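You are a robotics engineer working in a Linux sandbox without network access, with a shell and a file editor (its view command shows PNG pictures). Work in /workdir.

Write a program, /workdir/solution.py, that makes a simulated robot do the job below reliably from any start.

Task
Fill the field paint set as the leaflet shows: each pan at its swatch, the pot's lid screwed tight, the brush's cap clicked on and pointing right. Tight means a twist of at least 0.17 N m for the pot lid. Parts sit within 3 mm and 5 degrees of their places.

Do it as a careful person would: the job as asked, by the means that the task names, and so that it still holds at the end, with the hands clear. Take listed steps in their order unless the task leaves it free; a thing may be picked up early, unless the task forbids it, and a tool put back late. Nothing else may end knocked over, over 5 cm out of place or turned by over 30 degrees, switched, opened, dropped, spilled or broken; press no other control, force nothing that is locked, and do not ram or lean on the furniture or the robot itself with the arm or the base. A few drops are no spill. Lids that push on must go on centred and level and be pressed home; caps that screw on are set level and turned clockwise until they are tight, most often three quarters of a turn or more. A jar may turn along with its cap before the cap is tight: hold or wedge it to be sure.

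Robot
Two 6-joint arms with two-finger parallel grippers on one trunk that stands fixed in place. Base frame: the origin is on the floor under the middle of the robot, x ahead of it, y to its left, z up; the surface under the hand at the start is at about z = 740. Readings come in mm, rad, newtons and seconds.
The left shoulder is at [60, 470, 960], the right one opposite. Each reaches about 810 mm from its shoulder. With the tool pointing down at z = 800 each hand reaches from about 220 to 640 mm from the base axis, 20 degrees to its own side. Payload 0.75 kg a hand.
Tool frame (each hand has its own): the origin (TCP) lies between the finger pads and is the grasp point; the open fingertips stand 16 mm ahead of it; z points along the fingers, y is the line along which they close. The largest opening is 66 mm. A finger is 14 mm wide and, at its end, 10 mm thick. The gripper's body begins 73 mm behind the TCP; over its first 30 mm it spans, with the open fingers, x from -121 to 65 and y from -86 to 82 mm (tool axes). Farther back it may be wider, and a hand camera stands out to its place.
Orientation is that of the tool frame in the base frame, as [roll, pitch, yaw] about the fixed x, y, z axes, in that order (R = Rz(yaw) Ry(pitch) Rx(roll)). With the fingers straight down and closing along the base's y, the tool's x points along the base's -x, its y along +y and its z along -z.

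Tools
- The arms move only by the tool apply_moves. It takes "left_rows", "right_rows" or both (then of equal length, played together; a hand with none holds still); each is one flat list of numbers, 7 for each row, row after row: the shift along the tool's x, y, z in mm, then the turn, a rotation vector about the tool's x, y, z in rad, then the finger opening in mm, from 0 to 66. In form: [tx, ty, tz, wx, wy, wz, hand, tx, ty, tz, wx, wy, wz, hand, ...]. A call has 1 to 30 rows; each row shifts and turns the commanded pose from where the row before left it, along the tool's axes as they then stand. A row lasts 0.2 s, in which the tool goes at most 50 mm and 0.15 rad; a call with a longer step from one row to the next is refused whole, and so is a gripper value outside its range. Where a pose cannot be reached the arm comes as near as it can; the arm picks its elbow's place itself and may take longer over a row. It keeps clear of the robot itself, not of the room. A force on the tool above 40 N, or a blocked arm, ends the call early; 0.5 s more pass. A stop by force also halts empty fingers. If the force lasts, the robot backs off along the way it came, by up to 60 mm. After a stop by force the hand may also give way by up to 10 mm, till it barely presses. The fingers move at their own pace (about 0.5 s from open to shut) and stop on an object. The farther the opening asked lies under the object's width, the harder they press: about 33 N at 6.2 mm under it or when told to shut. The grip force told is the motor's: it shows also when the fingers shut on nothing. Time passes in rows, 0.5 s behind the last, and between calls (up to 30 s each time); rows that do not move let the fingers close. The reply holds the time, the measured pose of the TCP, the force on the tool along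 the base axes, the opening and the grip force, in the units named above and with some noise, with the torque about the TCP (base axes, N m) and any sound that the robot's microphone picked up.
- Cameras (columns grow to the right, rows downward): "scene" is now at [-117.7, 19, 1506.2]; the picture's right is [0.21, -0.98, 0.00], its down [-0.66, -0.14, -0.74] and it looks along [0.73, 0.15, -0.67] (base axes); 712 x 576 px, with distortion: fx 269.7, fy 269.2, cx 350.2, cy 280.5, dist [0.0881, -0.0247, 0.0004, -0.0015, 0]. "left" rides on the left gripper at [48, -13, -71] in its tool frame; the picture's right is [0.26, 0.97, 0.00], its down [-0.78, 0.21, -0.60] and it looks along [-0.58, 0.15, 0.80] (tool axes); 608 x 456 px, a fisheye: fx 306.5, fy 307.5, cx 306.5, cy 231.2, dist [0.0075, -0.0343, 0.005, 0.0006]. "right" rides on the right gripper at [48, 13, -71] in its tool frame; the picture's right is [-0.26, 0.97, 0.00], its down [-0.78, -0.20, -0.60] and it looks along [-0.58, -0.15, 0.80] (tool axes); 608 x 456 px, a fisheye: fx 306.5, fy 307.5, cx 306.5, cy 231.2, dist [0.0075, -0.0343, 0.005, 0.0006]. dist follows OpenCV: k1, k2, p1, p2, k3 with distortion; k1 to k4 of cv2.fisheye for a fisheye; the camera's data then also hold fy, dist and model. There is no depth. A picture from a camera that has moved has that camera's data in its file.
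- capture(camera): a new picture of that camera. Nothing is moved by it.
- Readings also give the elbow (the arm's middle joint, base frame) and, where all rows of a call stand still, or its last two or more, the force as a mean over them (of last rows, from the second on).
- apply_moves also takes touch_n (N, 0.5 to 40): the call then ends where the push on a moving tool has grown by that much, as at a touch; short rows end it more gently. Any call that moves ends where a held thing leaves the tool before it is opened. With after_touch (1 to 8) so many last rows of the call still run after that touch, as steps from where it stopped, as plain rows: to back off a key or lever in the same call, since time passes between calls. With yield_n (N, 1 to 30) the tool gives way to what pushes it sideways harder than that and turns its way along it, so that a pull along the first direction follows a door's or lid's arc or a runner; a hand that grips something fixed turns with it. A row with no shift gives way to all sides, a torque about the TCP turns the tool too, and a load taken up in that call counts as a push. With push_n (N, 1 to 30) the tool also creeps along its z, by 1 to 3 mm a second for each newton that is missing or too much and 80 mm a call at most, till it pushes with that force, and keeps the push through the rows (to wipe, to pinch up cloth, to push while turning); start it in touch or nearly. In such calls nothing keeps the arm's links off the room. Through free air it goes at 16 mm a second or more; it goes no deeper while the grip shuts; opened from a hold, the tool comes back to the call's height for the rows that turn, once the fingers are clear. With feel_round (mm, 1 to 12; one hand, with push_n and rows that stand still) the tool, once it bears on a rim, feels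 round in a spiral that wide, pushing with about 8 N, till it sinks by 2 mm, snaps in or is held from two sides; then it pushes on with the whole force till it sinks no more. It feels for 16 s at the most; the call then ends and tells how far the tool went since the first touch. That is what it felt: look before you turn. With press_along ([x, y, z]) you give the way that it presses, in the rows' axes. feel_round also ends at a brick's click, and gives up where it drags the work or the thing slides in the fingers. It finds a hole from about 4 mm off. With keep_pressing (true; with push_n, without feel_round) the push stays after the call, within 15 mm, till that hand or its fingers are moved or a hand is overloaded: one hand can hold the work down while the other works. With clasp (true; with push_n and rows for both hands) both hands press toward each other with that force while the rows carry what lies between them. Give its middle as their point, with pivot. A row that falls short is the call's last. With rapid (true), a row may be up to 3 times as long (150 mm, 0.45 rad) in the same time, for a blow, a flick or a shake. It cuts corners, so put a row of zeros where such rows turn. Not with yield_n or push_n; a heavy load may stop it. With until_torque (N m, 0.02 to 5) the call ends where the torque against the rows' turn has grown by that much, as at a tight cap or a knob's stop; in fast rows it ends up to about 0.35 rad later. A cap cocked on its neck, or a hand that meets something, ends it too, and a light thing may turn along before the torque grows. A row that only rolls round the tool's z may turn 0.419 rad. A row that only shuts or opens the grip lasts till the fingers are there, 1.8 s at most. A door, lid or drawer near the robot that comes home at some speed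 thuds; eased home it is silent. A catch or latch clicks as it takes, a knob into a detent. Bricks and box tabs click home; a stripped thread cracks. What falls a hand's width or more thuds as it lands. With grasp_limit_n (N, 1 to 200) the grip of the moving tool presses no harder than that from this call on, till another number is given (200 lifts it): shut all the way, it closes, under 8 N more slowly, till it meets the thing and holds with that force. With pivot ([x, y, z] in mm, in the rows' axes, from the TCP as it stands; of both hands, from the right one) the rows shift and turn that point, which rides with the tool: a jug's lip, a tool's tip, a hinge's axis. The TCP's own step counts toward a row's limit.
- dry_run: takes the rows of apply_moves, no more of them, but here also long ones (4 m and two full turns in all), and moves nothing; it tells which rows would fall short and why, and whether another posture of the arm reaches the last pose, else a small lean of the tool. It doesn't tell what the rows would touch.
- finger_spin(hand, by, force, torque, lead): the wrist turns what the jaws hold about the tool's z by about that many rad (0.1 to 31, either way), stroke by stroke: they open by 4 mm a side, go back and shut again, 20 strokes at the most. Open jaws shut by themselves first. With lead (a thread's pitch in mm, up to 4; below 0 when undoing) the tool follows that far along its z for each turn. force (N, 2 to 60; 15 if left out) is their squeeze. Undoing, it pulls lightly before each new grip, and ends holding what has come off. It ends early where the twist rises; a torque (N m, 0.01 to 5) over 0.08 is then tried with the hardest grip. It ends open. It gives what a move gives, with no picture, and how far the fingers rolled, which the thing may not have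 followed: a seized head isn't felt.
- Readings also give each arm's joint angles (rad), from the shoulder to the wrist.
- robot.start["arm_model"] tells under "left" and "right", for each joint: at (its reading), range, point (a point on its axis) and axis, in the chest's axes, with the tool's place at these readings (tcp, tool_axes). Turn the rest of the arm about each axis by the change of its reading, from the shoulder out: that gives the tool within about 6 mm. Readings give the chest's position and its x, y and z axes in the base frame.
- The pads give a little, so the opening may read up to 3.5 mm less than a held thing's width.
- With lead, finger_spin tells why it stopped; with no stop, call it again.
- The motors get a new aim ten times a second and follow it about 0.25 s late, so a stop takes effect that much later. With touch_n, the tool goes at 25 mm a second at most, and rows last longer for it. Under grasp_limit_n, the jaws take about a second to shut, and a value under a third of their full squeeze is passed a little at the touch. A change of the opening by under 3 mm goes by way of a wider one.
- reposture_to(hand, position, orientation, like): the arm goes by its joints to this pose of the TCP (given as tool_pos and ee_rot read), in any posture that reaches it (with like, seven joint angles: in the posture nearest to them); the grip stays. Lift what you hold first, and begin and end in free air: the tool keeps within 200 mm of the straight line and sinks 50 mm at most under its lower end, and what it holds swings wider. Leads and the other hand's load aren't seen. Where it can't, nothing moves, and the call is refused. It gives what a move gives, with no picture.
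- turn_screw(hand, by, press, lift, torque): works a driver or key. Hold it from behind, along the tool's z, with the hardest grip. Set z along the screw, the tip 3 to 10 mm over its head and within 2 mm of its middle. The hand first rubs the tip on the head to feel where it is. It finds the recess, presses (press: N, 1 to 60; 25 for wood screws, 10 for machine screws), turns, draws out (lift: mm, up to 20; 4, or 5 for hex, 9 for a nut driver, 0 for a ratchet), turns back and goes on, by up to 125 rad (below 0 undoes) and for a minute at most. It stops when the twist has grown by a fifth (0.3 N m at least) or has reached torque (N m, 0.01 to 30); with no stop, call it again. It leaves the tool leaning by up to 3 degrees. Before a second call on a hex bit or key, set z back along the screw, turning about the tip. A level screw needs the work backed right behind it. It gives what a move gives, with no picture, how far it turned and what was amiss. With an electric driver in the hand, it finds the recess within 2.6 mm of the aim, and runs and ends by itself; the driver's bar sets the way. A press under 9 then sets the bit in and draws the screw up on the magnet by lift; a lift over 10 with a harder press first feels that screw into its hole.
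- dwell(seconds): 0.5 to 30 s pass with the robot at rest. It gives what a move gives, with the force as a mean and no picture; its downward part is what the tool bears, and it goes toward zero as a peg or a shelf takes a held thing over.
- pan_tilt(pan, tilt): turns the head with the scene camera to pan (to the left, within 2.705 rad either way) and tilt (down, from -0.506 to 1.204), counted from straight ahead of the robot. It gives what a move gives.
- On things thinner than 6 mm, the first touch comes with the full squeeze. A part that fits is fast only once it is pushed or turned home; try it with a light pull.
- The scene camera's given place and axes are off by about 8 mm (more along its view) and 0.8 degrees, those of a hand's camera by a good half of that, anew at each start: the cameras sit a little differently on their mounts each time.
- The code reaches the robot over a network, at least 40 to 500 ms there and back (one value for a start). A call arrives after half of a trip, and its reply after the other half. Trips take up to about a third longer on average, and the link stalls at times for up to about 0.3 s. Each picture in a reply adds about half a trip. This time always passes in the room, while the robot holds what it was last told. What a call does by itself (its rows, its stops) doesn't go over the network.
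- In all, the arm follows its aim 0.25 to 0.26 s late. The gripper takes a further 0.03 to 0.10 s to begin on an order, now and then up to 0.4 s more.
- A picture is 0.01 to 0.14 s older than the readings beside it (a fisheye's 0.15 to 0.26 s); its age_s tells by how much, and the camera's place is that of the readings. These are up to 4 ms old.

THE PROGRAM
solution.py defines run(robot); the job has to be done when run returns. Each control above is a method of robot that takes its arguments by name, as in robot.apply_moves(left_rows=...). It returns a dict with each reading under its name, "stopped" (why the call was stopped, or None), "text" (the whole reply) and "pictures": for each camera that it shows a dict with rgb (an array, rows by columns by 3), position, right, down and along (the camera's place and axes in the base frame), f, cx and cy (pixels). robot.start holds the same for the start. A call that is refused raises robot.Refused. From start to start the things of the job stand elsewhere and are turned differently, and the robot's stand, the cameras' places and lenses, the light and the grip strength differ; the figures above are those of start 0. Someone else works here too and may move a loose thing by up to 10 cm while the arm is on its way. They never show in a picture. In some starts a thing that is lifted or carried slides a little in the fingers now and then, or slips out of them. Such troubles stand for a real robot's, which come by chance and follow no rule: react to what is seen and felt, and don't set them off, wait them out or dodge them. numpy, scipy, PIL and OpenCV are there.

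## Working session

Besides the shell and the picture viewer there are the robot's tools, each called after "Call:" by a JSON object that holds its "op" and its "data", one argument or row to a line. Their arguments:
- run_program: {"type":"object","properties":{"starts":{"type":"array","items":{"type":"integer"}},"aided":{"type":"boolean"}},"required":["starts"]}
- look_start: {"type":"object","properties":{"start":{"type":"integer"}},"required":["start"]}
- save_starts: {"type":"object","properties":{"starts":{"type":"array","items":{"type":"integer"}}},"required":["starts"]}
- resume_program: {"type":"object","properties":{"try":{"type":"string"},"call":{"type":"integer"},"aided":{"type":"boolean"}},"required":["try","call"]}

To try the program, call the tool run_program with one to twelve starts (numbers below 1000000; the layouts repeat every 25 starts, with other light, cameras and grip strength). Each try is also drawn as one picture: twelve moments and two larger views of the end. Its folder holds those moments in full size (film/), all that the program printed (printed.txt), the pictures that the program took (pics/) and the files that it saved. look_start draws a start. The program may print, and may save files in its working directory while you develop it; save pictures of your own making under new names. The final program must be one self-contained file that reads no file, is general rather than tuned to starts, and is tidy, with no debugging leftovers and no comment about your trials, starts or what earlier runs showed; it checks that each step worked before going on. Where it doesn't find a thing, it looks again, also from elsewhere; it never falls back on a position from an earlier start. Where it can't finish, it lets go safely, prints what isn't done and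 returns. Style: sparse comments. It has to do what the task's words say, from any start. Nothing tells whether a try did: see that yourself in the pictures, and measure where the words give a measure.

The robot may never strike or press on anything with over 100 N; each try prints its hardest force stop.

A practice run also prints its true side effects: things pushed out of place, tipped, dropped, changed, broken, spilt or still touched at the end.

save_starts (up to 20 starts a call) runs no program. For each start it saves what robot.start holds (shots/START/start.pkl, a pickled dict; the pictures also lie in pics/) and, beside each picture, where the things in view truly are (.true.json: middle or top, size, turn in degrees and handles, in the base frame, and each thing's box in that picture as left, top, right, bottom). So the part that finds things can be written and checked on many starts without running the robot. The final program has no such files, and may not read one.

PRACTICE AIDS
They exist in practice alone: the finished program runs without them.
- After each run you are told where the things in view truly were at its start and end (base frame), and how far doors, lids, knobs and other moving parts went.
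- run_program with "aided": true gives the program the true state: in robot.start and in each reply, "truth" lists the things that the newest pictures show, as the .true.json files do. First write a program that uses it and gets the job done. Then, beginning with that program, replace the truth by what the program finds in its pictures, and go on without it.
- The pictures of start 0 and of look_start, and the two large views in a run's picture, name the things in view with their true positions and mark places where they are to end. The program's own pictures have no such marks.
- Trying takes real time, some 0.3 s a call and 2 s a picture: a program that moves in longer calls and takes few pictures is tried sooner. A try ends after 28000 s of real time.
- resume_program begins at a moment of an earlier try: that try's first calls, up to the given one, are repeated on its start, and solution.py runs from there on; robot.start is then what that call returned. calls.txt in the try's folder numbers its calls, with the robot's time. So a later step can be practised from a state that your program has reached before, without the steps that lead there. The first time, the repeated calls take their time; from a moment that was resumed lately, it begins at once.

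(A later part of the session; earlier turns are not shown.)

```bash
cd /workdir/dev; cat src/e_things.py
```

```text
# ---------------------------------------------------------------- the loose things

PIXEL = 1.5
SKEWS = (-26 * DEG, -13 * DEG, 13 * DEG, 26 * DEG)
WAYS = np.array([(-1.0, 1), (-1, -1), (1, 1), (1, -1)])


def level_picture(view, z):
    """The picture as a plan at height z: its logarithm, where it is free, and each pixel's place."""
    spans = [np.arange(max(low, at - 240), min(high, at + 240), PIXEL) for (low, high), at in zip(FIELD, view.eye)]
    places = np.stack(np.meshgrid(*spans, [z]), -1)[:, :, 0]
    if min(places.shape[:2]) < 80:
        return None
    pixels = view.project(places)
    free = view.covers(places) & (sample(view.free, pixels, cv2.INTER_NEAREST) > 0)
    return (np.log(sample(view.image, pixels) + 8), free, places) if free.sum() > 1000 else None


def ridges(plan):
    return np.minimum(cv2.morphologyEx(plan[..., 2], cv2.MORPH_TOPHAT, np.ones((5, 5))), 0.2)


def colours_at(view, pose, **spans):
    """Hue, saturation and value of the picture on a grid of a thing's points."""
    colours = sample(view.image, view.project(carry(pose, grid_of(**spans)[:, :3])))
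    return cv2.cvtColor(colours[None] / 255, cv2.COLOR_RGB2HSV)[0].T


def oblongs(view, mask, size):
    """Level poses for the mask's blobs that are about as large as the top of a box."""
    for _, blob in blobs(mask & (view.free > 0), 25):
        border = max(cv2.findContours(blob.astype(np.uint8), cv2.RETR_EXTERNAL, cv2.CHAIN_APPROX_NONE)[0], key=len)
        points = view.on_level(border[:, 0], MAT_Z + size[2])[:, :2].astype(np.float32)
        centre, sides, angle = cv2.minAreaRect(points)
        shares = np.sort(sides) / size[:2]
        if 0.6 < shares.min() and shares.max() < 1.27 and cv2.contourArea(points) > 0.65 * np.prod(sides):
            yield flat(*centre, MAT_Z + size[2] / 2, (angle + 90 * (sides[0] > sides[1])) * DEG)


class Thing:
    """A part of the set, with its looks, the ways to hold it and its place in the base.

    period is the turn about z that leaves it the same, or 0 if any does; bite is how far above
    its bottom the fingertips end; headings are those from which the jaws can take it.
    """
    period = likeness = np.pi
    faint, clarity, flat_top, bite, rise, let_go = 4.0, 0.7, True, 8.5, 3.3, 6.0
    floors, tilts = (MAT_Z, TABLE_Z, BASE_Z - DEPTH, BASE_Z), [(0, 0)]
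    headings, leans = np.arange(4) * np.pi / 2, np.array([-16, -8, 0, 8, 16, 24, 31, 38, 45]) * DEG
    skews, marks, fastening, give = (), (), None, 4.5
    leeway = 0.7, 0.7, 0.7, 0.015, 0.015, 0.03

    def __init__(self):
        self.pose = self.held = self.last_seen = self.trouble = None
        self.placed, self.fast, self.seen_from, self.turned = False, False, np.inf, np.eye(4)
        self.misses = {'left': 0, 'right': 0}
        if self.name in HOLLOWS:
            self.seat = flat(*HOLLOWS[self.name][:2], self.size[2] / 2 - DEPTH)
            self.room = np.array(HOLLOWS[self.name][2:])

    @property
    def done(self):
        return self.placed and (self.fast or not self.fastening)

    @property
    def solid(self):
        return corners(self.size)

    @cached_property
    def hull(self):
        """Points all over its bounding box."""
        spans = zip('xyz', self.solid.min(0), self.solid.max(0))
        return grid_of(**{axis: np.linspace(low, high, 2 + int((high - low) / 20)) for axis, low, high in spans})[:, :3]

    @property
    def box(self):
        low, high = self.solid.min(0), self.solid.max(0)
        return self.pose @ frame((low + high) / 2), high - low, not self.period

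    @property
    def turns(self):
        return np.array([flat(0, 0, 0, yaw) for yaw in np.arange(0, 6.2, self.period or np.pi / 8)])

    def grips(self):
        """Hand poses in the thing's frame; those askew are for what lies far off."""
        angles = list(product(self.headings, self.leans))
        angles += [(heading + skew, lean) for heading, skew, lean in product(self.headings, self.skews, self.leans[-3:])]
        return np.array([flat(0, 0, 0, heading) @ self.grip(lean) for heading, lean in angles])

    def grip(self, lean):
        return frame((3 * np.tan(lean), 0, self.bite - self.size[2] / 2 + 7 * abs(np.sin(lean))), pointing(0, lean))

    def widths(self, grips):
        return np.where(np.abs(grips[..., 0, 1]) > 0.7, *self.size[:2])

    def spans(self, grips):
        return self.widths(grips) + 25 * self.skew(grips)

    def skew(self, grips):
        return np.abs(grips[..., :2, 1]).min(-1) * bool(self.skews)

    def squared(self, held):
        """Its pose in the hand once the jaws have centred it and turned it to face them."""
        if not self.period:
            held = held @ flat(0, 0, 0, np.arctan2(-held[1, 0], held[1, 1]))
        jaw = held[1, :3]
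        face = np.sign(jaw) * (np.abs(jaw) == np.abs(jaw).max())
        return frame(held[:3, 3] * (1, 0, 1), held[:3, :3] @ turn(np.cross(face, jaw)))

    def update(self, pose, view):
        """Takes a new pose, turned as much like the old one as the thing's shape allows."""
        if self.pose is not None:
            back = yaw_of(inv(pose) @ self.pose)
            pose = pose @ flat(0, 0, 0, back - wrap(back, self.likeness) if self.period else back)
        self.pose, self.last_seen, self.seen_from = pose, pose[:3, 3], norm(view.eye - pose[:3, 3])

    def lose(self):
        self.pose, self.held, self.placed, self.fast, self.seen_from = None, None, False, False, np.inf

    def corner(self, way):
        return np.r_[(way if self.period else unit(way)) * self.size[:2] / 2, -self.size[2] / 2]

    def tipped(self, way, inset, depth):
        """Its pose in the base, tipped so that a bottom corner leads into the hollow, inset from the walls."""
        lead = self.corner(way)[:2] * 2 / self.size[:2]
        slope = lead * self.rise / self.size[:2]
        rotation = turn((-slope[1], slope[0], 0))
        place = np.r_[self.seat[:2, 3] + lead * (self.room / 2 - inset), -depth]
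        return frame(place - rotation @ self.corner(way), rotation)

    def ways(self, scene):
        return WAYS

    def arrival(self, way):
        return self.tipped(way, 0.5, 3.5)

    def waiting(self, way):
        """Its pose in the base while the hand's camera looks for the base."""
        return raised(self.arrival(way), 24)

    def stations(self, way):
        return [self.arrival(way)]

    def outcomes(self):
        """The poses it may have come to rest in, counted from its place: in it, or with one side on the rim."""
        yield np.eye(4)
        for way in np.vstack([np.eye(3)[:2], -np.eye(3)[:2]]):
            length = self.size @ abs(way)
            low = -way * length / 2 - UP * self.size[2] / 2
            rotation = turn(np.cross(way, UP) * np.arcsin(DEPTH / (length - 1.5)))
            yield frame(low + 2 * way - rotation @ low, rotation)

    def fits_in(self, off):
        """Whether a pose, counted from its place, is near enough."""
        rise = np.ptp(carry(off, corners(self.size * (1, 1, 0)))[:, 2])
        return norm(off[:3, 3]) < 2.5 and rise < 2.7

    def fit_in_hand(self, view, held):
        """Its fit at a pose in the hand, or nearby if it has plainly slid between the pads."""
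        best = still = self.fit(view, view.hand @ held, (0.15, 0.15, 0.15, 0.004, 0.004, 0.004), (9, 6, 4, 3, 2, 2))
        jaw = np.abs(held[1, :3])
        for slide in ((0, 0, 0), (4, 0, 0), (-4, 0, 0), (0, 0, 4), (0, 0, -4), (4, 0, 6), (-4, 0, 6)):
            if best.share > 0.82:
                break
            fit = self.fit(view, view.hand @ shifted(held, slide), np.r_[2 - 1.5 * jaw, 0.02 + 0.06 * jaw], (10, 7, 4, 3, 2, 2))
            best = max(best, fit, key=lambda f: f.quality + 0.12 * (f is still))
        return best

    def meets(self, scene):
        """The things that the hand may come close to as this one goes in."""
        return [self]

    def awkwardness(self, grips):
        return (np.maximum(0, slant(grips) - 0.35) / 0.12) ** 2 + (self.skew(grips) / 0.07) ** 2

    def fit(self, view, guess, spread, reaches):
        paint_in_hand = isinstance(self, Pan) and self.held is not None
        return Fit(view, self.edges, guess, spread, reaches, view.lit if paint_in_hand else None, faint=self.faint)

    def looks_right(self, view, pose):
        return True

    def guesses(self, view, base):
        """Where a plan of the picture is most like the thing's pattern."""
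        level = level_picture(view, MAT_Z + self.size[2] - 2)
        if level is None:
            return
        plan, free, places = level
        feature = self.feature(plan).astype(np.float32)
        weight = cv2.blur(free.astype(np.float32), (41, 41)) + 1e-6
        feature = cv2.GaussianBlur(np.where(free, feature, cv2.blur(feature * free, (41, 41)) / weight), (0, 0), 1)
        half = int(norm(self.size[:2]) / 2 / PIXEL) + 7
        x, y = np.meshgrid(*[np.arange(-half, half + 1) * PIXEL] * 2)
        yaws = np.arange(0, np.pi if self.period else 0.01, 5 / self.size.max())
        patterns = [self.pattern(x * np.cos(yaw) + y * np.sin(yaw), y * np.cos(yaw) - x * np.sin(yaw)) for yaw in yaws]
        scores = np.array([cv2.filter2D(feature, -1, pattern.astype(np.float32)) for pattern in patterns])
        best = scores.max(0) * free
        least = 0.5 * best.max()
        for _ in range(4):
            row, column = np.unravel_index(best.argmax(), best.shape)
            guess = flat(*places[row, column, :2], MAT_Z + self.size[2] / 2, yaws[scores[:, row, column].argmax()])
            if best[row, column] > least and self.looks_right(view, guess):
                yield from [guess, guess @ flat(0, 0, 0, np.pi)][:1 + (self.period > np.pi)]
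            cv2.circle(best, (int(column), int(row)), 12, 0, -1)

    def settle(self, view, guess, base, likely):
        """The best fit near a guess: level, preferably on the floor nearest a likely height, or else aslant."""
        top = np.array([0, 0, self.size[2] / 2 * self.flat_top])
        pixel = view.project(carry(guess, top))

        def resting(floor, tilt=(0, 0)):
            rotation = turn(UP * yaw_of(guess)) @ turn((*tilt, 0))
            return frame(view.on_level(pixel, floor + self.size[2] / 2 + top[2]) - rotation @ top, rotation)

        floors = [floor for floor in self.floors if (floor > MAT_Z + 10) == on_base(base, resting(floor))] or [MAT_Z]
        floors.sort(key=lambda floor: abs(floor - likely))
        fits = [self.fit(view, resting(floor), (5, 5, 1.2, 0.008, 0.008, 0.15), (7, 5, 3, 2, 2)) for floor in floors]
        vague = (norm(view.eye - guess[:3, 3]) / 450) ** 2
        level = max(fits, key=lambda fit: fit.quality + vague * (fit is fits[0]))
        if not 0.25 < level.quality < 0.85:
            return level
        fits = [self.fit(view, resting(np.mean(floors[:2]) + 2, tilt), (5, 5, 4, 0.1, 0.1, 0.15), (8, 5, 4, 3, 2, 2))
                for tilt in self.tilts]
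        favour = max(0.12, vague * self.accepts(view, level))
        return max([level] + fits, key=lambda fit: fit.quality + favour * (fit is level))

    def accepts(self, view, fit):
        place = fit.pose[:3, 3]
        return (fit.share > 0.72 and fit.share * fit.seen > 0.62 and TABLE_Z - 5 < place[2] < BASE_Z + 50
                and view.covers(place) and self.looks_right(view, fit.pose))

    def find(self, view, base):
        """The fit of the thing wherever this picture shows it, or None."""
        fits = [self.settle(view, guess, base, self.floors[0]) for guess in self.guesses(view, base)]
        return max((fit for fit in fits if self.accepts(view, fit)), key=lambda fit: fit.quality * fit.seen, default=None)


def contrast(inside, around):
    """A pattern that sums to the difference between two regions."""
    around = around & ~inside
    return inside / inside.sum() - around / around.sum()


class Pan(Thing):
    size = np.array([19.0, 30.0, 13.0])
    faint, clarity, skews = 12.0, 0.87, SKEWS

    def __init__(self, colour):
        self.name, self.colour = f'{colour} pan', colour
        lack = 1.1 - cv2.cvtColor(np.float32([[(HUES[colour], 0.85, 0.85)]]), cv2.COLOR_HSV2RGB)[0, 0]
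        self.marks = rectangle(0, 0, 6.5, 17.05, 28.05, lack / lack.sum(), step=1.5)
        super().__init__()

    def ways(self, scene):
        """Toward a filled neighbour, so that the raised side hangs over an empty slot."""
        after = scene.pans[scene.pans.index(self) + 1:][:1]
        return WAYS[2:] if after and after[0].placed else WAYS[:2]

    def awkwardness(self, grips):
        return super().awkwardness(grips) + 4 * (self.widths(grips) < 25)

    def edges(self, eye):
        return self.marks

    def fit_in_hand(self, view, held):
        """Blur makes the paint look smaller and so farther off: the distance counts only after a plain slide."""
        fit = super().fit_in_hand(view, held)
        ray, back = unit(fit.pose[:3, 3] - view.eye), (view.hand @ held - fit.pose)[:3, 3]
        if norm(np.cross(ray, back)) < 2.2:
            fit.pose = shifted(fit.pose, ray * (back @ ray))
        return fit

    def guesses(self, view, base):
        for guess in oblongs(view, view.paints[self.colour], self.size):
            below = view.on_level(view.project(carry(guess, (0, 0, 6.5))), BASE_Z)
            if norm(carry(base, SWATCHES) - below, axis=1).min() > 7:
                yield guess


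class Eraser(Thing):
    name, size, skews = 'eraser', np.array([24.0, 35.8, 14.0]), SKEWS
    tilts = [(0.42, 0), (-0.42, 0), (0, 0.42), (0, -0.42)]

    def edges(self, eye):
        top = rectangle(0, 0, 6.1, *(self.size[:2] - 0.2), DARKER, step=2, trim=2.5)
        near = (np.cross(top[:, 3:6], UP) * unit(eye - top[:, :3])).sum(1) > 0.08
        return np.vstack([outline(corners(self.size - 4), eye, 2), top[near]])

    def guesses(self, view, base):
        """Grey patches that are smooth within an edge."""
        smooth = np.log(cv2.GaussianBlur(view.image, (0, 0), 1.0) + 8)
        slope = norm([cv2.Sobel(smooth, -1, *order, scale=1 / 8) for order in ((1, 0), (0, 1))], axis=(0, 3))
        grey, found = np.ptp(smooth, axis=-1) < 0.4, []
        for limit in (0.012, 0.018, 0.027, 0.04, 0.06):
            for guess in oblongs(view, grey & (slope < limit), self.size):
                if view.covers(guess[:3, 3]) and all(apart(guess, other) > 3 for other in found):
                    found.append(guess)
        return found

    def looks_right(self, view, pose):
        _, saturation, value = colours_at(view, pose, x=(-6, 0, 6), y=(-11, -4, 4, 11), z=[7])
        colours = [np.log(sample(view.image, view.project(carry(pose, ring(0, 0, 7, radius)[:, :3]))) + 8) for radius in (7, 30)]
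        blueness = [np.median(colour[:, 2] - colour[:, 1]) for colour in colours]
        return np.median(saturation) < 0.28 and value.std() < 0.07 * value.mean() and blueness[0] > blueness[1] + 0.035


class Plate(Thing):
    name, size = 'mixing plate', np.array([85.0, 48.0, 14.0])
    tilts = [(0.15, 0), (-0.15, 0), (0, 0.15), (0, -0.15)]
    headings, skews, rise = (0, np.pi), SKEWS[1:3], 4.0
    marks = np.vstack([rectangle(0, 0, 7, 79.1, 42.3, BRIGHTER, trim=5)]
                      + [line((x + 1.4 * side, -21 * side, 3.9), (x + 1.4 * side, 21 * side, 3.9), DARKER, trim=3)
                         for x in (-14, 14) for side in (1, -1)])
    shell = (corners((76.5, 39.5, 0))[::2, None] + drum((5.7, 3), (-5.7, 2.1))[::3]).reshape(-1, 3)
    feature = staticmethod(ridges)

    def edges(self, eye):
        return np.vstack([self.marks, outline(self.shell, eye, 1.3, step=3)])

    @staticmethod
    def pattern(x, y):
        whole = (abs(x) < 44) & (abs(y) < 25.5)
        return contrast(whole & ((abs(x) > 38) | (abs(y) > 19.5) | (abs(abs(x) - 14) < 3)), whole)


class Pot(Thing):
    name, size, period = 'pot', np.array([42.0, 42.0, 40.0]), 0
    bite, rise, give, headings = 18.0, 4.5, 6.5, np.arange(16) * np.pi / 8
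    mouth = ring(0, 0, 20, 16.45, BRIGHTER)
    solid = drum((-20, 21), (8, 21), (20, 18.4))
    shell = drum((-18.6, 19.6), (7.6, 19.6), (18.6, 16.95))
    feature = staticmethod(ridges)

    def edges(self, eye):
        return np.vstack([self.mouth, outline(self.shell, eye, 1.4, step=2.5)])

    @staticmethod
    def pattern(x, y):
        return contrast(abs(np.hypot(x, y) - 17.5) < 2.5, np.hypot(x, y) < 24)


class Lid(Thing):
    name, size, period, faint = 'lid', np.array([44.5, 44.5, 12.0]), 0, 5.0
    bite, clarity, headings, fastening = 4.0, 0.62, Pot.headings, 'screwed on'
    floors = Thing.floors + (BASE_Z + 29,)
    seat, leeway = flat(*HOLLOWS['pot'][:2], 31), (1, 1, 1, 0.02, 0.02, 0.04)
    solid = drum((-6, 22.25), (3.5, 22.25), (6, 19.75))

    def ways(self, scene):
        return WAYS[:1]

    def arrival(self, way):
        return raised(self.seat, 5)

    def outcomes(self):
        return [frame(UP * height) for height in (0, 2.5, 5)]

    def fits_in(self, off):
        return -2 < off[2, 3] < 7.5 and norm(off[:2, 3]) < 3 and tilt_of(off) < 5 * DEG

    def meets(self, scene):
        return [self, scene.pot]

    def awkwardness(self, grips):
        return (slant(grips) / 0.04) ** 2

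    def edges(self, eye):
        return outline(self.solid, eye, 0, (1, 0, -0.6))

    @staticmethod
    def feature(plan):
        return -plan.max(-1)

    @staticmethod
    def pattern(x, y):
        return contrast(np.hypot(x, y) < 21, np.hypot(x, y) < 31)

    def looks_right(self, view, pose):
        _, saturation, value = colours_at(view, pose, x=(-11, 0, 11), y=(-11, 0, 11), z=[6])
        return np.median(saturation) < 0.4 and value.max() < 0.55 * view.brightness and value.std() < 0.03


class ShutPot(Thing):
    """The pot with the lid run down on it; it is held by the lid."""
    name, size, period, faint, clarity = 'pot', Pot.size, 0, Lid.faint, Lid.clarity
    bite, rise, headings, leans, fastening = 34.0, Pot.rise, Pot.headings, [0], 'screwed tight'
    lid, top = Lid(), frame((0, 0, 16))
    solid = np.vstack([Pot.solid, carry(top, Lid.solid)])
    feature, pattern = staticmethod(Lid.feature), staticmethod(Lid.pattern)

    def grip(self, lean):
        return self.top @ self.lid.grip(lean)

    def widths(self, grips):
        return self.lid.widths(grips)

    def edges(self, eye):
        lid = self.lid.edges(eye - self.top[:3, 3]) + np.r_[self.top[:3, 3], np.zeros(6)]
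        body = outline(np.vstack([Pot.shell, 0.94 * self.solid]), eye, 1.4)
        return lid if self.held is None else np.vstack([lid, body[body[:, 2] < 5]])

    def looks_right(self, view, pose):
        return self.lid.looks_right(view, pose @ self.top)


class Rod(Thing):
    period, flat_top = 2 * np.pi, False
    floors = (MAT_Z + 8, MAT_Z, TABLE_Z, BASE_Z - DEPTH, BASE_Z)
    let_go, leeway = 4.0, (2, 0.4, 0.25, 0.02, 0.02, 0.02)
    turns = np.array([frame(rotation=turn((roll * DEG, 0, 0))) for roll in (0, -8, 8, -16, 16)])

    def grips(self):
        return np.array([frame((x, 0, 6.5 * abs(np.sin(lean)) - 3), pointing(heading, lean))
                         for x, heading, lean in product(self.holds, (0, np.pi), self.leans)])

    def ways(self, scene):
        return WAYS[:1]

    @staticmethod
    def tube_edges(solid, eye, change):
        """The ends count thrice, as they tell how far off it is."""
        edges = outline(solid, eye, 0, change, step=1.8)
        return np.repeat(edges, 1 + 2 * (np.abs(edges[:, 3]) < 0.7), 0)


class Brush(Rod):
    """Its pose is that of the handle's middle, with x toward the bristles."""
    name, size, likeness = 'brush', np.array([70.0, 12.0, 12.0]), 2 * np.pi
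    seat, holds, tint = flat(GROOVE_END + 35, GROOVE_Y, 6 - DEPTH), (0, 7, 13), (0.5, 0, -0.5)
    handle = drum((-35, 4.1), (-33.3, 5.7), (34.4, 5.7), (35, 5.1), axis=0)
    head = drum((36, 4), (48, 4), (62, 2.75), (68, 2.75), (81, 0.8), axis=0)
    solid = np.vstack([handle, head])

    def arrival(self, way):
        return shifted(self.seat, (4, 0, 7))

    def outcomes(self):
        return [frame((x, 0, 0)) for x in np.arange(-5, 11, 2.5)]

    def fits_in(self, off):
        return -2 < off[0, 3] < 9 and abs(off[1, 3]) < 2.2 and off[2, 3] < 1.5 and tilt_of(off) < 5 * DEG

    def edges(self, eye):
        head = outline(self.head, eye)
        return np.vstack([self.tube_edges(self.handle, eye, self.tint), head[(head[:, 0] > 42) & (head[:, 0] < 70)]])

    @staticmethod
    def feature(plan):
        return np.clip(plan[..., 2] - plan[..., 0], 0.15, 0.5)

    @staticmethod
    def pattern(x, y):
        return contrast((abs(x) < 35) & (abs(y) < 5.5), (abs(x) < 41) & (abs(y) < 12))

    def looks_right(self, view, pose):
        hue, saturation, _ = colours_at(view, pose, x=range(-30, 31, 5))
        return np.mean((abs(hue - 220) < 35) & (saturation > 0.15)) > 0.8


class Cap(Rod):
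    """Its x runs from the mouth to the shut end."""
    name, size = 'cap', np.array([54.0, 12.0, 12.0])
    seat, holds, fastening = shifted(Brush.seat, (62, 0, 0)), (0, 20), 'clicked on'
    tint, clarity, mouth_seen = (-0.35, 0, 0.65), 0.45, False
    solid = drum((-27.05, 5.62), (25, 5.62), (26.4, 4.9), (27.05, 3.4), axis=0)

    def arrival(self, way):
        return shifted(self.seat, (26, 0, 0))

    def entry(self):
        """Its pose in the base with the mouth in the groove, ahead of the bristles."""
        return shifted(self.seat, (56, 0, 0))

    def stations(self, way):
        return [self.arrival(way), self.entry(), self.waiting(way)]

    def waiting(self, way):
        return shifted(self.seat, (-40, 0, 45))

    def outcomes(self):
        return [frame((x, 0, 0)) for x in range(0, 37, 3)]

    def fits_in(self, off):
        return -3 < off[0, 3] < 38 and norm(off[1:3, 3]) < 3 and tilt_of(off) < 6 * DEG

    def meets(self, scene):
        return [self, scene.brush]

    def lose(self):
        super().lose()
        self.mouth_seen = False

    def shows_mouth(self, view, end):
        """Whether the end at +1 or -1 along x is dark and uneven, as the opening is."""
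        face = colours_at(view, self.pose, x=[27 * end], y=np.linspace(-3, 3, 9), z=np.linspace(-2.5, 2.5, 9))[2]
        tube = colours_at(view, self.pose, x=range(-20, 21, 5), y=(-4, -2, 0, 2, 4), z=[4])[2]
        dark, bright = np.percentile(face, (10, 90))
        say('mouth', float(dark ** 2 / bright / np.median(tube)))  #dev
        return dark ** 2 < 0.37 * bright * np.median(tube)

    def edges(self, eye):
        return self.tube_edges(self.solid, eye, self.tint)

    @staticmethod
    def feature(plan):
        return np.clip(plan[..., 1] - plan[..., 2], 0.5, 1.0)

    @staticmethod
    def pattern(x, y):
        return contrast((abs(x) < 26) & (abs(y) < 5.5), (abs(x) < 33) & (abs(y) < 12))

    def looks_right(self, view, pose):
        hue, saturation, _ = colours_at(view, pose, x=range(-21, 22, 3), y=(-3, 0, 3))
        return ((abs(hue - 45) < 15) & (saturation > 0.45)).reshape(3, -1).any(0).mean() > 0.8


class CappedBrush(Brush):
    """The brush with its cap clicked on."""
    top, clarity = frame((62, 0, 0)), 0.6
    solid = np.vstack([Brush.handle, carry(top, Cap.solid)])

    def arrival(self, way):
        return shifted(self.seat, (2, 0, 7))

    def edges(self, eye):
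        edges = self.tube_edges(self.solid, eye, Brush.tint)
        edges[edges[:, 0] > 35, 6:] = Cap.tint
        return edges
```

```bash
cd /workdir/dev; cat src/c_arm.py src/f_scene.py
```

```text
# ---------------------------------------------------------------- arms

TIP = frame((0, 0, 16.5))
OPEN = 66.0
FINGER = [np.array([(-2.3, 0, 0), (7.7, 0, 0), (-2.3, 2, 0), (7.7, 2, 0),
                    (-16.3, 3, -40), (16.2, 3, -40), (-16.3, 18, -40), (16.2, 18, -40)]),
          np.array([(-15.3, 3, -38), (15.7, 3, -38), (-15.3, 24, -38), (16.7, 24, -38), (20.7, 30, -46),
                    (-27.3, 6, -85), (24.7, 6, -85), (-27.3, 45, -85), (24.7, 45, -85)])]
SIGHT = np.array([-np.sin(18 * DEG), 0, np.cos(18 * DEG)])
JOINTS = [0, 1, 3, 4, 5, 6]
WRIST_TURN = 2.8


def fingers(width):
    """The fingers as convex solids in the hand's frame."""
    return [(part + (0, width / 2, 0)) * (1, side, 1) for side in (1, -1) for part in FINGER]


def finger_edges(width):
    y, edges = width / 2 + 0.14, []
    outline = np.array([(13.95, y + 14.07, -30), (7.62, y + 1.89, 0), (7.62, y, 0), (-2.22, y, 0), (-16.14, y + 3.72, -40)])
    for side in (1, -1):
        for i in (0, 2, 3):
            edges.append(line(*(outline[i:i + 2] * (1, side, 1)), BRIGHTER * side, step=2.0, trim=1.2))
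    return np.vstack(edges)


class Chain:
    """An arm's kinematics, for many postures at once."""

    def __init__(self, model, chest):
        self.rest = np.array(model['at'])[JOINTS]
        self.range = np.array(model['range'])[JOINTS]
        self.points = np.array(model['point'])[JOINTS] + chest
        self.axes = unit(np.array(model['axis'])[JOINTS])
        self.end = frame(np.array(model['tcp']) + chest, turn(rotvec(np.array(model['tool_axes']).T))) @ TIP
        self.shoulder, self.clockwise = self.points[1], np.sign(self.axes[5] @ self.end[:3, 2])
        self.wrist = carry(inv(self.end), self.points[4])
        self.reach = norm(self.points[2] - self.points[1]) + norm(self.points[4] - self.points[2])

    def forward(self, q):
        q = np.atleast_2d(q)
        pose = np.tile(np.eye(4), (len(q), 1, 1))
        axes, points = [], []
        for i, (axis, point) in enumerate(zip(self.axes, self.points)):
            axes.append(pose[:, :3, :3] @ axis)
            points.append(pose[:, :3, :3] @ point + pose[:, :3, 3])
            cross, angle = np.cross(np.eye(3), axis), (q[:, i] - self.rest[i])[:, None, None]
            step = np.tile(np.eye(4), (len(q), 1, 1))
            step[:, :3, :3] += np.sin(angle) * cross + (1 - np.cos(angle)) * (cross @ cross)
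            step[:, :3, 3] = point - step[:, :3, :3] @ point
            pose = pose @ step
        pose = pose @ self.end
        axes, points = np.stack(axes, 1), np.stack(points, 1)
        jacobian = np.concatenate([np.cross(axes, pose[:, None, :3, 3] - points), axes], 2)
        return pose, jacobian.transpose(0, 2, 1)

    def pose(self, q):
        return self.forward(q)[0].reshape(np.shape(q)[:-1] + (4, 4))

    def solve(self, poses, seed):
        """Joint angles for the poses, and by how much each is missed."""
        goal = np.reshape(poses, (-1, 4, 4))
        q = np.broadcast_to(seed, (len(goal), 6)).copy()
        weight = np.array([1, 1, 1, 200, 200, 200.0])
        for _ in range(40):
            pose, jacobian = self.forward(q)
            miss = np.c_[goal[:, :3, 3] - pose[:, :3, 3], rotvec(goal[:, :3, :3] @ pose[:, :3, :3].transpose(0, 2, 1))] * weight
            if np.abs(miss).max() < 0.003:
                break
            slope = (jacobian * weight[:, None]).transpose(0, 2, 1)
            step = np.linalg.solve(slope @ slope.transpose(0, 2, 1) + 4 * np.eye(6), slope @ miss[..., None])[..., 0]
            q += step / np.maximum(1, np.abs(step).max(1, keepdims=True) / 0.3)
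        return q.reshape(np.shape(poses)[:-2] + (6,)), np.abs(miss).max(1)

    def stretch(self, poses):
        wrist = poses[..., :3, :3] @ self.wrist + poses[..., :3, 3]
        return norm(wrist - self.shoulder, axis=-1)


class Arm:
    """Moves a hand to true poses, allowing for the joints' offsets and friction."""

    def __init__(self, robot, side):
        self.robot, self.side = robot, side
        self.chain = Chain(robot.start['arm_model'][side], np.array(robot.start['chest position']).round())
        self.offset = np.zeros(6)
        self.way = np.zeros(6)
        self.opening, self.load, self.sounds = OPEN, None, ''
        self.read(robot.start)
        self.outward = np.sign(self.chain.shoulder[1])
        self.home = frame((300, 420 * self.outward, 930), pointing(0))
        self.command, self.doubt = self.chain.pose(self.q + self.lag(self.q, self.way)), 1.0
        self.stated_mount = self.mount = inv(self.chain.pose(self.q)) @ self.stated(robot.start['pictures'][side])

    @staticmethod
    def stated(picture):
        axes = np.array([picture['right'], picture['down'], picture['along']]).T
        return frame(picture['position'], turn(rotvec(axes)))

    def read(self, reply):
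        def get(name):
            return np.array(reply[f'{self.side}_{name}'], float)
        tool = frame(get('tool_pos'), Rotation.from_euler('xyz', get('ee_rot')).as_matrix())
        self.q = self.chain.solve(tool @ TIP, get('joint angles')[JOINTS])[0]
        self.width = float(get('gripper_width'))
        self.force = np.array(reply.get(f'{self.side}_mean force', get('ft_force')), float)
        self.moment = get('moment')
        self.stopped = reply['stopped']
        self.sounds += str(reply.get('heard', ''))
        self.reply = reply  #dev

    @property
    def pose(self):
        return self.chain.pose(self.q + self.offset)

    @property
    def holding(self):
        return self.width > self.opening + 2

    def lag(self, q, way):
        """How far each joint's command leads the joint while it moves the given way."""
        pose, jacobian = (value[0] for value in self.chain.forward(q))
        load = -(jacobian[2, 1] - 130 * np.cross(jacobian[3:, 1], pose[:3, 2])[2]) / 500
        sag = np.array([0, 2.4 - 29.1 * load, -4.5, 0, -1.3, 0])
        return (sag + np.array([2.2, 10 + 10.4 * load, 6, 2.5, 4, 3.3]) * way) * 1e-3

    def postures(self, poses):
        """True joint angles for the poses, with NaN where one is out of comfortable reach."""
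        poses = np.reshape(poses, (-1, 4, 4))
        q = np.full((len(poses), 6), np.nan)
        near = self.chain.stretch(poses) < self.chain.reach - 7
        if near.any():
            q[near], miss = self.chain.solve(poses[near], self.chain.rest)
            q[:, 5] = wrap(q[:, 5])
            read = q[near] - self.offset
            inside = (read > self.chain.range[:, 0] + 0.08) & (read < self.chain.range[:, 1] - 0.08)
            fine = (miss < 0.1) & inside.all(1) & (np.abs(read[:, 3]) < 1.7) & (read[:, 4] > 0.3) & (read[:, 2] > 0.12)
            q[np.flatnonzero(near)[~fine]] = np.nan
        return q

    def reaches(self, *poses):
        return not np.isnan(self.postures(np.array(poses))).any()

    def detour(self, poses):
        """A small cost for the way from here to each pose."""
        pose = self.pose
        way = norm(poses[:, :3, 3] - pose[:3, 3], axis=1) + 150 * norm(rotvec(inv(pose) @ poses), axis=1)
        return 2.5 * way / (way + 30) + way / 1000

    def path(self, q, goal, pace):
        """Joint angles from q to a pose: the wrist goes straight and the fingertips rise evenly."""
        start = self.chain.pose(q)
        end = self.chain.solve(goal, q)[0] if alike(start, goal, 45, 0.2) else self.postures(goal)[0]
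        if np.isnan(end).any():
            raise Trouble(f'the {self.side} hand cannot reach {goal[:3, 3].round()}')
        rows = max(norm(goal[:3, 3] - start[:3, 3]) / pace, norm(rotvec(inv(start) @ goal)) / 0.14, abs(end - q)[5] / 0.16)
        ramp = min(3, int(2 * rows))
        speeds = np.r_[np.linspace(0, 1, ramp // 2 + 2)[1:-1], np.ones(max(1, int(rows))), np.linspace(1, 0, ramp + 2)[1:-1] ** 1.5]
        share = (np.cumsum(speeds) / speeds.sum())[:, None]
        seeds = q + share * (end - q)
        poses = self.chain.pose(seeds)
        wrists = [carry(pose, self.chain.wrist) for pose in (start, goal)]
        poses[:, :3, 3] = wrists[0] + share * (wrists[1] - wrists[0]) - poses[:, :3, :3] @ self.chain.wrist
        poses[:, 2, 3] = start[2, 3] + share[:, 0] * (goal[2, 3] - start[2, 3])
        return self.chain.solve(poses, seeds)[0]

    def rows_to(self, command):
        step = inv(self.command @ inv(TIP)) @ command @ inv(TIP)
        count = int(max(norm(step[:3, 3]) / 49, norm(rotvec(step)) / 0.148)) + 1
        spin = rotvec(step) / count
        self.command = command
        return [[*(turn(-i * spin) @ step[:3, 3] / count), *spin, self.opening] for i in range(count)]

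    def go(self, *poses, pace=36.0, rest=1, touching=False):
        """Goes through poses at a pace in mm a row, and rests for some rows."""
        postures, rows = [self.q + self.offset], []
        first = self.q  #dev
        for pose in poses:
            postures += list(self.path(postures[-1], pose, pace))
        for before, q in zip(postures, postures[1:]):
            self.way = np.clip(self.way + (q - before) / 1e-3, -1, 1)
            rows += self.rows_to(self.chain.pose(q - self.offset + self.lag(q, self.way)))
        self.play(rows + self.pause(rest))
        self.note('go', aim=postures[-1] - self.offset, first=first, n=len(rows), touching=touching)  #dev
        if not (touching or self.stopped):
            self.learn_miss(self.chain.pose(postures[-1] - self.offset))

    def grip(self, opening):
        self.opening = float(np.clip(opening, 0, OPEN))
        self.play(self.pause(2))

    def pause(self, rows):
        return [[0.0] * 6 + [self.opening]] * rows

    def learn_miss(self, aim):
        """Takes part of a free move's miss as an error in the believed command."""
        pose = self.chain.pose(self.q)
        self.command = frame(self.command[:3, 3] + self.doubt * (pose[:3, 3] - aim[:3, 3]),
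                             turn(self.doubt * rotvec(pose @ inv(aim))) @ self.command[:3, :3])
        self.doubt = max(0.35, self.doubt / 1.7)

    def play(self, rows, **options):
        for i in range(0, len(rows), 30):
            try:
                self.read(self.robot.apply_moves(**{f'{self.side}_rows': np.ravel(rows[i:i + 30]).tolist()}, **options))
            except self.robot.Refused as refusal:
                self.stopped = f'refused: {refusal}'
            if self.stopped or 'push_n' in options:
                self.command, self.way, self.doubt = self.chain.pose(self.q), np.zeros(6), 1.0
            if self.stopped:
                break

    def roll(self, angle, step, rest=1, **options):
        """Turns the hand about the fingers' axis, clockwise as seen from behind it."""
        count = int(abs(angle) / step) + 1
        self.command = self.command @ flat(0, 0, 0, angle)
        self.play([[0, 0, 0, 0, 0, angle / count, self.opening]] * count + self.pause(rest), **options)

    def wound_back(self, pose):
        """The pose, rolled about the fingers' axis as far anticlockwise as the wrist allows."""
        q = self.chain.solve(pose, self.chain.rest)[0]
        q[5] = self.offset[5] - WRIST_TURN * self.chain.clockwise
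        return self.chain.pose(q)

    def room_to_roll(self, poses):
        return WRIST_TURN - self.chain.clockwise * (self.postures(poses) - self.offset)[:, 5]

    def facing(self, point, distance, rotation):
        return frame(point - rotation @ (self.mount[:3, 3] * (1, 0, 1) + distance * SIGHT), rotation)

    def viewpoint(self, point, distance, swing=0.0, lean=0.0, roll=0.0):
        """A pose in reach, as near to the one asked as may be, that has the point in clear view; or None."""
        out = point - self.chain.shoulder
        heading = np.arctan2(out[1], out[0])
        for more, share in product(np.arange(0, 56, 4) * DEG, (1, 0.6, 0.3)):
            pose = self.facing(point, distance, pointing(heading + swing * share, lean + more, roll))
            if self.chain.stretch(pose) < self.chain.reach - 20 and self.reaches(pose):
                return pose
        return None

    def look(self):
        for _ in range(3):
            picture = self.robot.capture(camera=self.side)['pictures'][self.side]
            if norm((self.chain.pose(self.q) @ self.stated_mount)[:3, 3] - picture['position']) < 5:
                break
            self.read(self.robot.dwell(seconds=0.5))
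        return self.view(picture, self.q, self.width)

    def view(self, picture, q, width):
        hand = self.chain.pose(q + self.offset)
        view = View(picture, hand @ self.mount)
        view.arm, view.picture, view.q, view.width, view.hand = self, picture, q, width, hand
        view.free = view.without([carry(hand, part) for part in fingers(width)], 3)
        return view

    def find_fingers(self, views):
        """Finds where the camera sits from the open fingers' outline, which all these views share."""
        view = View(views[0].picture, self.stated_mount)
        view.image = np.minimum(np.max([v.image for v in views], 0), 170)
        edges = finger_edges(views[0].width)
        moves = grid_of(x=np.arange(-12, 12.1, 1), y=np.arange(-12, 12.1, 1), z=np.arange(-14, 14.1, 2))
        start = frame(moves[sweep(view, edges, np.eye(4), moves, blur=2.5, cap=30).argmax(), :3])
        fit = Fit(view, lambda eye: edges, np.eye(4), (5, 5, 7, 0.004, 0.004, 0.004), (9, 6, 4, 2, 2), start=start, faint=10)
        if fit.share < 0.6:
            raise Trouble(f'the {self.side} fingers were not made out')
        self.mount = inv(fit.pose) @ self.stated_mount
        return fit


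# ---------------------------------------------------------------- what stands where, and what is in reach

PLAY = 9.0
HOVER = 40.0
HOPELESS = 90.0
FINGER_POINTS = np.array([(x, side * y, -back) for back, side in product((0, 4, 9, 15, 22, 30, 40, 52, 66), (1, -1))
                          for x in (-max(7, 2.3 + 0.35 * back), 0, 7 + 0.22 * back) for y in (0, max(10, 2 + 0.42 * back))])
FINGER_SIDES = np.array([(0, side / 2, 0) for _, side, _ in product(range(9), (1, -1), range(6))])
BODY_POINTS = np.vstack([grid_of(x=(-27, 25), y=np.linspace(-86, 86, 7), z=(-86, -120)),
                         grid_of(x=(45, 68), y=(-26, 0, 26), z=(-85, -105)),
                         grid_of(x=(-123, -92, -62), y=(-28, 28), z=(-109, -155))])[:, :3]


def hand_points(hands, openings):
    """Points all over the hand, for each of its poses and openings."""
    jaws = FINGER_POINTS + FINGER_SIDES * np.broadcast_to(openings, len(hands))[:, None, None]
    points = np.concatenate([jaws, np.broadcast_to(BODY_POINTS, (len(hands), *BODY_POINTS.shape))], 1)
    return points @ hands[:, :3, :3].transpose(0, 2, 1) + hands[:, None, :3, 3]


def gaps(points, box):
    """How far points lie outside a box or an upright cylinder."""
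    pose, size, is_round = box
    local = np.abs(carry(inv(pose), points))
    out = local - size / 2
    if is_round:
        out = np.stack([norm(local[..., :2], axis=-1) - size[0] / 2, out[..., 2]], -1)
    return norm(np.maximum(out, 0), axis=-1) + np.minimum(out.max(-1), 0)


class Scene:
    """What is known of the table, and the choice of grips and places that follows from it."""

    def __init__(self, arms):
        self.arms = arms
        self.pans = [Pan(colour) for colour in HUES]
        self.eraser, self.plate, self.pot, self.lid, self.brush, self.cap = Eraser(), Plate(), Pot(), Lid(), Brush(), Cap()
        self.things = self.pans + [self.eraser, self.plate, self.pot, self.lid, self.brush, self.cap]
        self.base = self.mat = None
        self.fixtures = []

    def standing(self, *ignored):
        return [thing for thing in self.things if thing.pose is not None and thing.held is None and thing not in ignored]

    def boxes(self, *ignored):
        base = [] if self.base is None else [(raised(self.base, -9), BASE_SIZE, False)]
        return base + self.fixtures + [thing.box for thing in self.standing(*ignored)]

    def covered(self, thing, pose):
        """Whether a pose for the eraser lies in the plate, whose wells look like it."""
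        return thing is self.eraser and self.plate in self.standing() and gaps(pose[:3, 3], self.plate.box) < 4

    def join(self, part, whole):
        """From here on a part and its lid or cap are one thing, which stands in its place."""
        whole.pose, whole.last_seen, whole.placed = self.base @ whole.seat, part.last_seen, True
        at = self.things.index(part)
        self.things[at:at + 2] = [whole]
        return whole

    def move_base(self, pose):
        for thing in self.standing():
            if thing.placed:
                thing.pose = pose @ inv(self.base) @ thing.pose
        self.base = pose

    def note_furniture(self):
        """The mat lies at least under what stands level on it, the rods' rests under them, the leaflet behind it all."""
        level = [thing for thing in self.standing(self.plate, self.eraser) if thing.box[0][2, 3] - thing.size[2] / 2 > MAT_Z - 4]
        points = np.vstack([carry(self.base, corners(BASE_SIZE))] + [carry(thing.pose, thing.solid) for thing in level])
        self.mat = cv2.convexHull(points[:, :2].astype(np.float32))
        foot = max([points[:, 0].max()] + [carry(thing.pose, thing.solid)[:, 0].max() - 15 for thing in self.standing()]) + 35
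        leaflet = frame((foot, self.base[1, 3], TABLE_Z), turn((0, 12 * DEG, 0))) @ frame((50, 0, 160))
        self.fixtures.append((leaflet, np.array([100, 560, 320]), False))
        for rod, places in ((self.brush, (-26, 26)), (self.cap, (-21, 21))):
            if rod.pose is not None:
                self.fixtures += [(rod.pose @ frame((x, 0, -7)), np.array([6, 23, 14]), False) for x in places]

    def clearances(self, points, ignored=(), floor=MAT_Z):
        """For each set of points, its distance from each obstacle."""
        return np.stack([points[..., 2].min(-1) - floor] + [gaps(points, box).min(-1) for box in self.boxes(*ignored)], -1)

    def effort(self, arm, hands, openings, ignored=(), floor=MAT_Z, margin=16):
        """A cost for each of these poses: it grows as the arm nears its limits or the hand nears things."""
        cost = np.full(len(hands), np.inf)
        stretch = np.maximum(arm.chain.stretch(hands), arm.chain.stretch(frame(UP * HOVER) @ hands))
        near = np.flatnonzero(stretch < arm.chain.reach - margin)
        if len(near):
            q = arm.postures(hands[near])
            points = hand_points(hands[near], np.broadcast_to(openings, len(hands))[near])
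            clear = self.clearances(points, ignored, floor)
            cost[near] = ((np.maximum(0, stretch[near] - arm.chain.reach + 45) / 15) ** 2 + (q[:, 5] / 2.2) ** 4
                          + (np.maximum(0, 0.7 - q[:, 4]) / 0.2) ** 2 + (slant(hands[near]) / 0.4) ** 2
                          + (10 * np.exp(-clear / 1.8) + 30 * np.maximum(0, -clear)).sum(-1))
        return np.nan_to_num(cost, nan=np.inf, posinf=np.inf)

    def grips(self, thing):
        """A thing's grips; on the base they are level, and so shallow that the fingertips stay above it."""
        grips = thing.grips()
        if not on_base(self.base, thing.pose):
            return grips
        hands = flat(*thing.pose[:3, 3], yaw_of(thing.pose)) @ grips
        hands[:, 2, 3] += np.clip(-gaps(hand_points(hands, thing.spans(grips) + PLAY), self.boxes()[0]).min(-1), 0, 3)
        return inv(thing.pose) @ hands

    def taking(self, arm, thing, pose, grips):
        floor = min(MAT_Z, carry(pose, thing.solid)[:, 2].min()) - 2
        return self.effort(arm, pose @ grips, thing.spans(grips) + PLAY, [thing], floor) + (thing.skew(grips) / 0.12) ** 2

    def seating(self, arm, thing, grips, from_here=False):
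        """For each grip, the least cost of putting the thing in its place, and that place's turn and way."""
        choices = list(product(thing.turns, thing.ways(self)))
        stations = np.array([[self.base @ pose @ spin @ grips for pose in thing.stations(way)] for spin, way in choices])
        openings = np.tile(thing.widths(grips) + thing.let_go, len(choices))
        costs = np.max([self.effort(arm, np.vstack(hands), openings, thing.meets(self), margin=9 if from_here else 20)
                        for hands in stations.swapaxes(0, 1)], 0)
        if from_here:
            costs += 2 * arm.detour(np.vstack([self.base @ thing.waiting(way) @ spin @ grips for spin, way in choices]))
        else:
            costs += 6 * thing.misses[arm.side]
        costs = costs.reshape(len(choices), -1) + thing.awkwardness(grips)
        return costs.min(0), [choices[i] for i in costs.argmin(0)]

    def spare_places(self, thing):
        """Free spots on the mat."""
        low, high = self.mat.min((0, 1)), self.mat.max((0, 1))
        spots = grid_of(x=np.arange(low[0], high[0], 24), y=np.arange(low[1], high[1], 24), z=[MAT_Z + thing.size[2] / 2])[:, :3]
        radius = norm(thing.solid[:, :2], axis=1).max()
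        inside = np.array([cv2.pointPolygonTest(self.mat, spot[:2], True) for spot in spots]) > min(radius, 20) - 5
        free = self.clearances(spots[:, None], [thing], 0).min(-1) > min(radius, 48) + 7
        return spots[inside & free]

    def stopover(self, thing, first, grips, costs, second):
        """The best place for one arm to set a thing down and another to take it from: cost, first grip and place."""
        others = thing.grips()
        seat = self.seating(second, thing, others)[0]
        others, seat = others[np.argsort(seat)[:14]], np.sort(seat)[:14]
        spots = self.spare_places(thing)
        far = sum(np.maximum(0, norm((spots - arm.chain.shoulder)[:, :2], axis=1) - 500) ** 2 for arm in (first, second))
        best = np.inf, None, None
        for spot in spots[np.argsort(far + norm(spots - self.base[:3, 3], axis=1))[:5]]:
            for yaw in np.arange(0, thing.period or 0.1, np.pi / 8):
                rest = flat(*spot, yaw)
                if self.clearances(carry(rest, thing.hull)[None], [thing], 0).min() < 6:
                    continue
                onward = (self.taking(second, thing, rest, others) + seat).min()
                if onward + costs.min() < best[0]:
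                    there = self.taking(first, thing, rest, np.vstack(thing.turns[:, None] @ grips)).reshape(-1, len(grips))
                    cost = there.min(0) + costs
                    if cost.min() + onward < best[0]:
                        best = cost.min() + onward, grips[cost.argmin()], rest @ thing.turns[there[:, cost.argmin()].argmin()]
        return best

    def plan(self, thing):
        """The cost, arm and grip of taking a thing, and where to set it down first if one move will not do."""
        grips = self.grips(thing)
        take = {arm: self.taking(arm, thing, thing.pose, grips) + arm.detour(raised(thing.pose, HOVER) @ grips) for arm in self.arms}
        seat = {arm: self.seating(arm, thing, grips)[0] for arm in self.arms}
        best = min(((costs.min(), arm, grips[costs.argmin()], None) for arm in self.arms for costs in [take[arm] + seat[arm]]),
                   key=lambda option: option[0])
        for first, second in product(self.arms, repeat=2):
            bother = 7 + 2 * (first is not second)
            if take[first].min() + seat[second].min() + bother < min(best[0], HOPELESS):
                few = np.argsort(take[first])[:14]
                cost, grip, rest = self.stopover(thing, first, grips[few], take[first][few], second)
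                if cost + bother < best[0]:
                    best = cost + bother, first, grip, rest
        return best
```

```bash
cd /workdir/dev; grep -n "DEPTH\b" src/d_base.py | head -3; cat s3.py; export OMP_NUM_THREADS=1 OPENBLAS_NUM_THREADS=1; timeout 250 python s3.py 2>&1 | tail -30; cat s2.py; ls /workdir /workdir/runs 2>/dev/null | head -60
```

```text
13:DEPTH = 5.0
from draw import *
import sys,re
np.set_printoptions(precision=1,suppress=True,linewidth=200)
rows=[]
for d in sorted(sum((glob.glob(f'/workdir/runs/{a}_*') for a in sys.argv[1:]),[])):
    R=Run(d.split('/')[-1]);G=dict(R.notes('go'));L=open(d+'/log.txt').read().split('\n');dips=[]
    for l in L:
        if '== ' in l: name=l.split('== ')[1]
        if ' dip ' in l: dips.append((int(l[:4].split()[0]),*[np.array(x.split(),float) for x in re.findall(r'\[([^\]]*)\]',l)]))
        elif dips:
            k=1+(int(d.split('/')[-1][:3])>25 and dips[0][1][2]>=2.6)
            g=G[dips[k][0]];c=R.arms[g['side']].chain
            rows.append((d.split('/')[-1],name,(g['aim']-g['first'])[1:3]*1e3,(c.pose(g['q'])-c.pose(g['aim']))[2,3],dips[k-1][1],dips[k][1],dips[k][2][2],dips[-1][1]));dips=[]
pickle.dump(rows,open('s3.pkl','wb'))
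for run in sys.argv[1:]:
  for lab,f in (('j2 up  j3 +',lambda w:w[0]<0 and w[1]>0),('j2 dn  j3 +',lambda w:w[0]>=0 and w[1]>0),('j2 dn  j3 -',lambda w:w[0]>=0 and w[1]<=0),('j2 up  j3 -',lambda w:w[0]<0 and w[1]<=0)):
    S=[r for r in rows if r[0].startswith(run) and f(r[2])]
    if not S: continue
    print(run,lab,len(S),'zmiss',np.percentile([r[3] for r in S],[5,25,50,75,95]),'rise',np.percentile([r[5][2]-r[4][2] for r in S],[5,50,75,95]),'fz',np.percentile([r[6] for r in S],[25,50,75]),'end high',sum(r[7][2]>2.1 for r in S),'stuck',sum(r[7][:2].max()>1.7 for r in S))
import sys,glob,re,numpy as np
rows=[]
for d in sorted(sum((glob.glob(f'/workdir/runs/{a}_*') for a in sys.argv[1:]),[])):
    L=open(d+'/log.txt').read().split('\n');name=None;dips=[]
    for i,l in enumerate(L):
        if '== ' in l: name=l.split('== ')[1];dips=[]
        if ' aim ' in l and dips: rows.append((d[-11:],name,dips,'retry',l[:3]));dips=[]
        if ' dip ' in l: dips.append([np.array(x.split(),float) for x in re.findall(r'\[([^\]]*)\]',l)])
        if ' sits ' in l and dips:
            nxt=[x for x in L[i+1:i+3] if '== ' in x]
            bad=bool(nxt) and nxt[0].split('== ')[1]==name and name!='pot'
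            rows.append((d[-11:],name,dips,'BAD' if bad else 'ok',l[:3]));dips=[]
print(len(rows))
F=np.array([r[2][0][0] for r in rows if r[3]=='ok']);Z=np.array([r[2][-1][0] for r in rows if r[3]=='ok'])
np.set_printoptions(precision=1,suppress=True,linewidth=200)
print('first ok pct',np.percentile(F,[2,10,50,90,98],axis=0).T);print('last ok pct',np.percentile(Z,[2,10,50,90,98],axis=0).T)
for r in rows:
    if r[3]!='ok' or r[2][0][0][2]>2.9 or r[2][-1][0][2]>2.2: print(r[0],r[4],r[1],r[3],' '.join(f'{a}{b[2]:.0f}' for a,b in r[2]))
/workdir:
dev
pics
runs
shots
solution.py
start0

/workdir/runs:
002_start1
004_start0
005_start0
006_start1
006_start2
007_start1
008_start1
009_start1
010_start9
011_start2
011_start3
011_start5
012_start20
012_start9
013_start0
013_start13
013_start15
013_start16
013_start22
013_start3
013_start4
013_start8
014_start3
014_start8
015_start3
015_start8
016_start3
016_start4
016_start8
017_start3
017_start4
017_start8
018_start8
019_start8
020_start8
021_start0
021_start3
021_start4
021_start8
022_start0
023_start0
023_start13
023_start16
023_start3
023_start4
023_start8
024_start0
024_start13
024_start4
025_start0
025_start13
```

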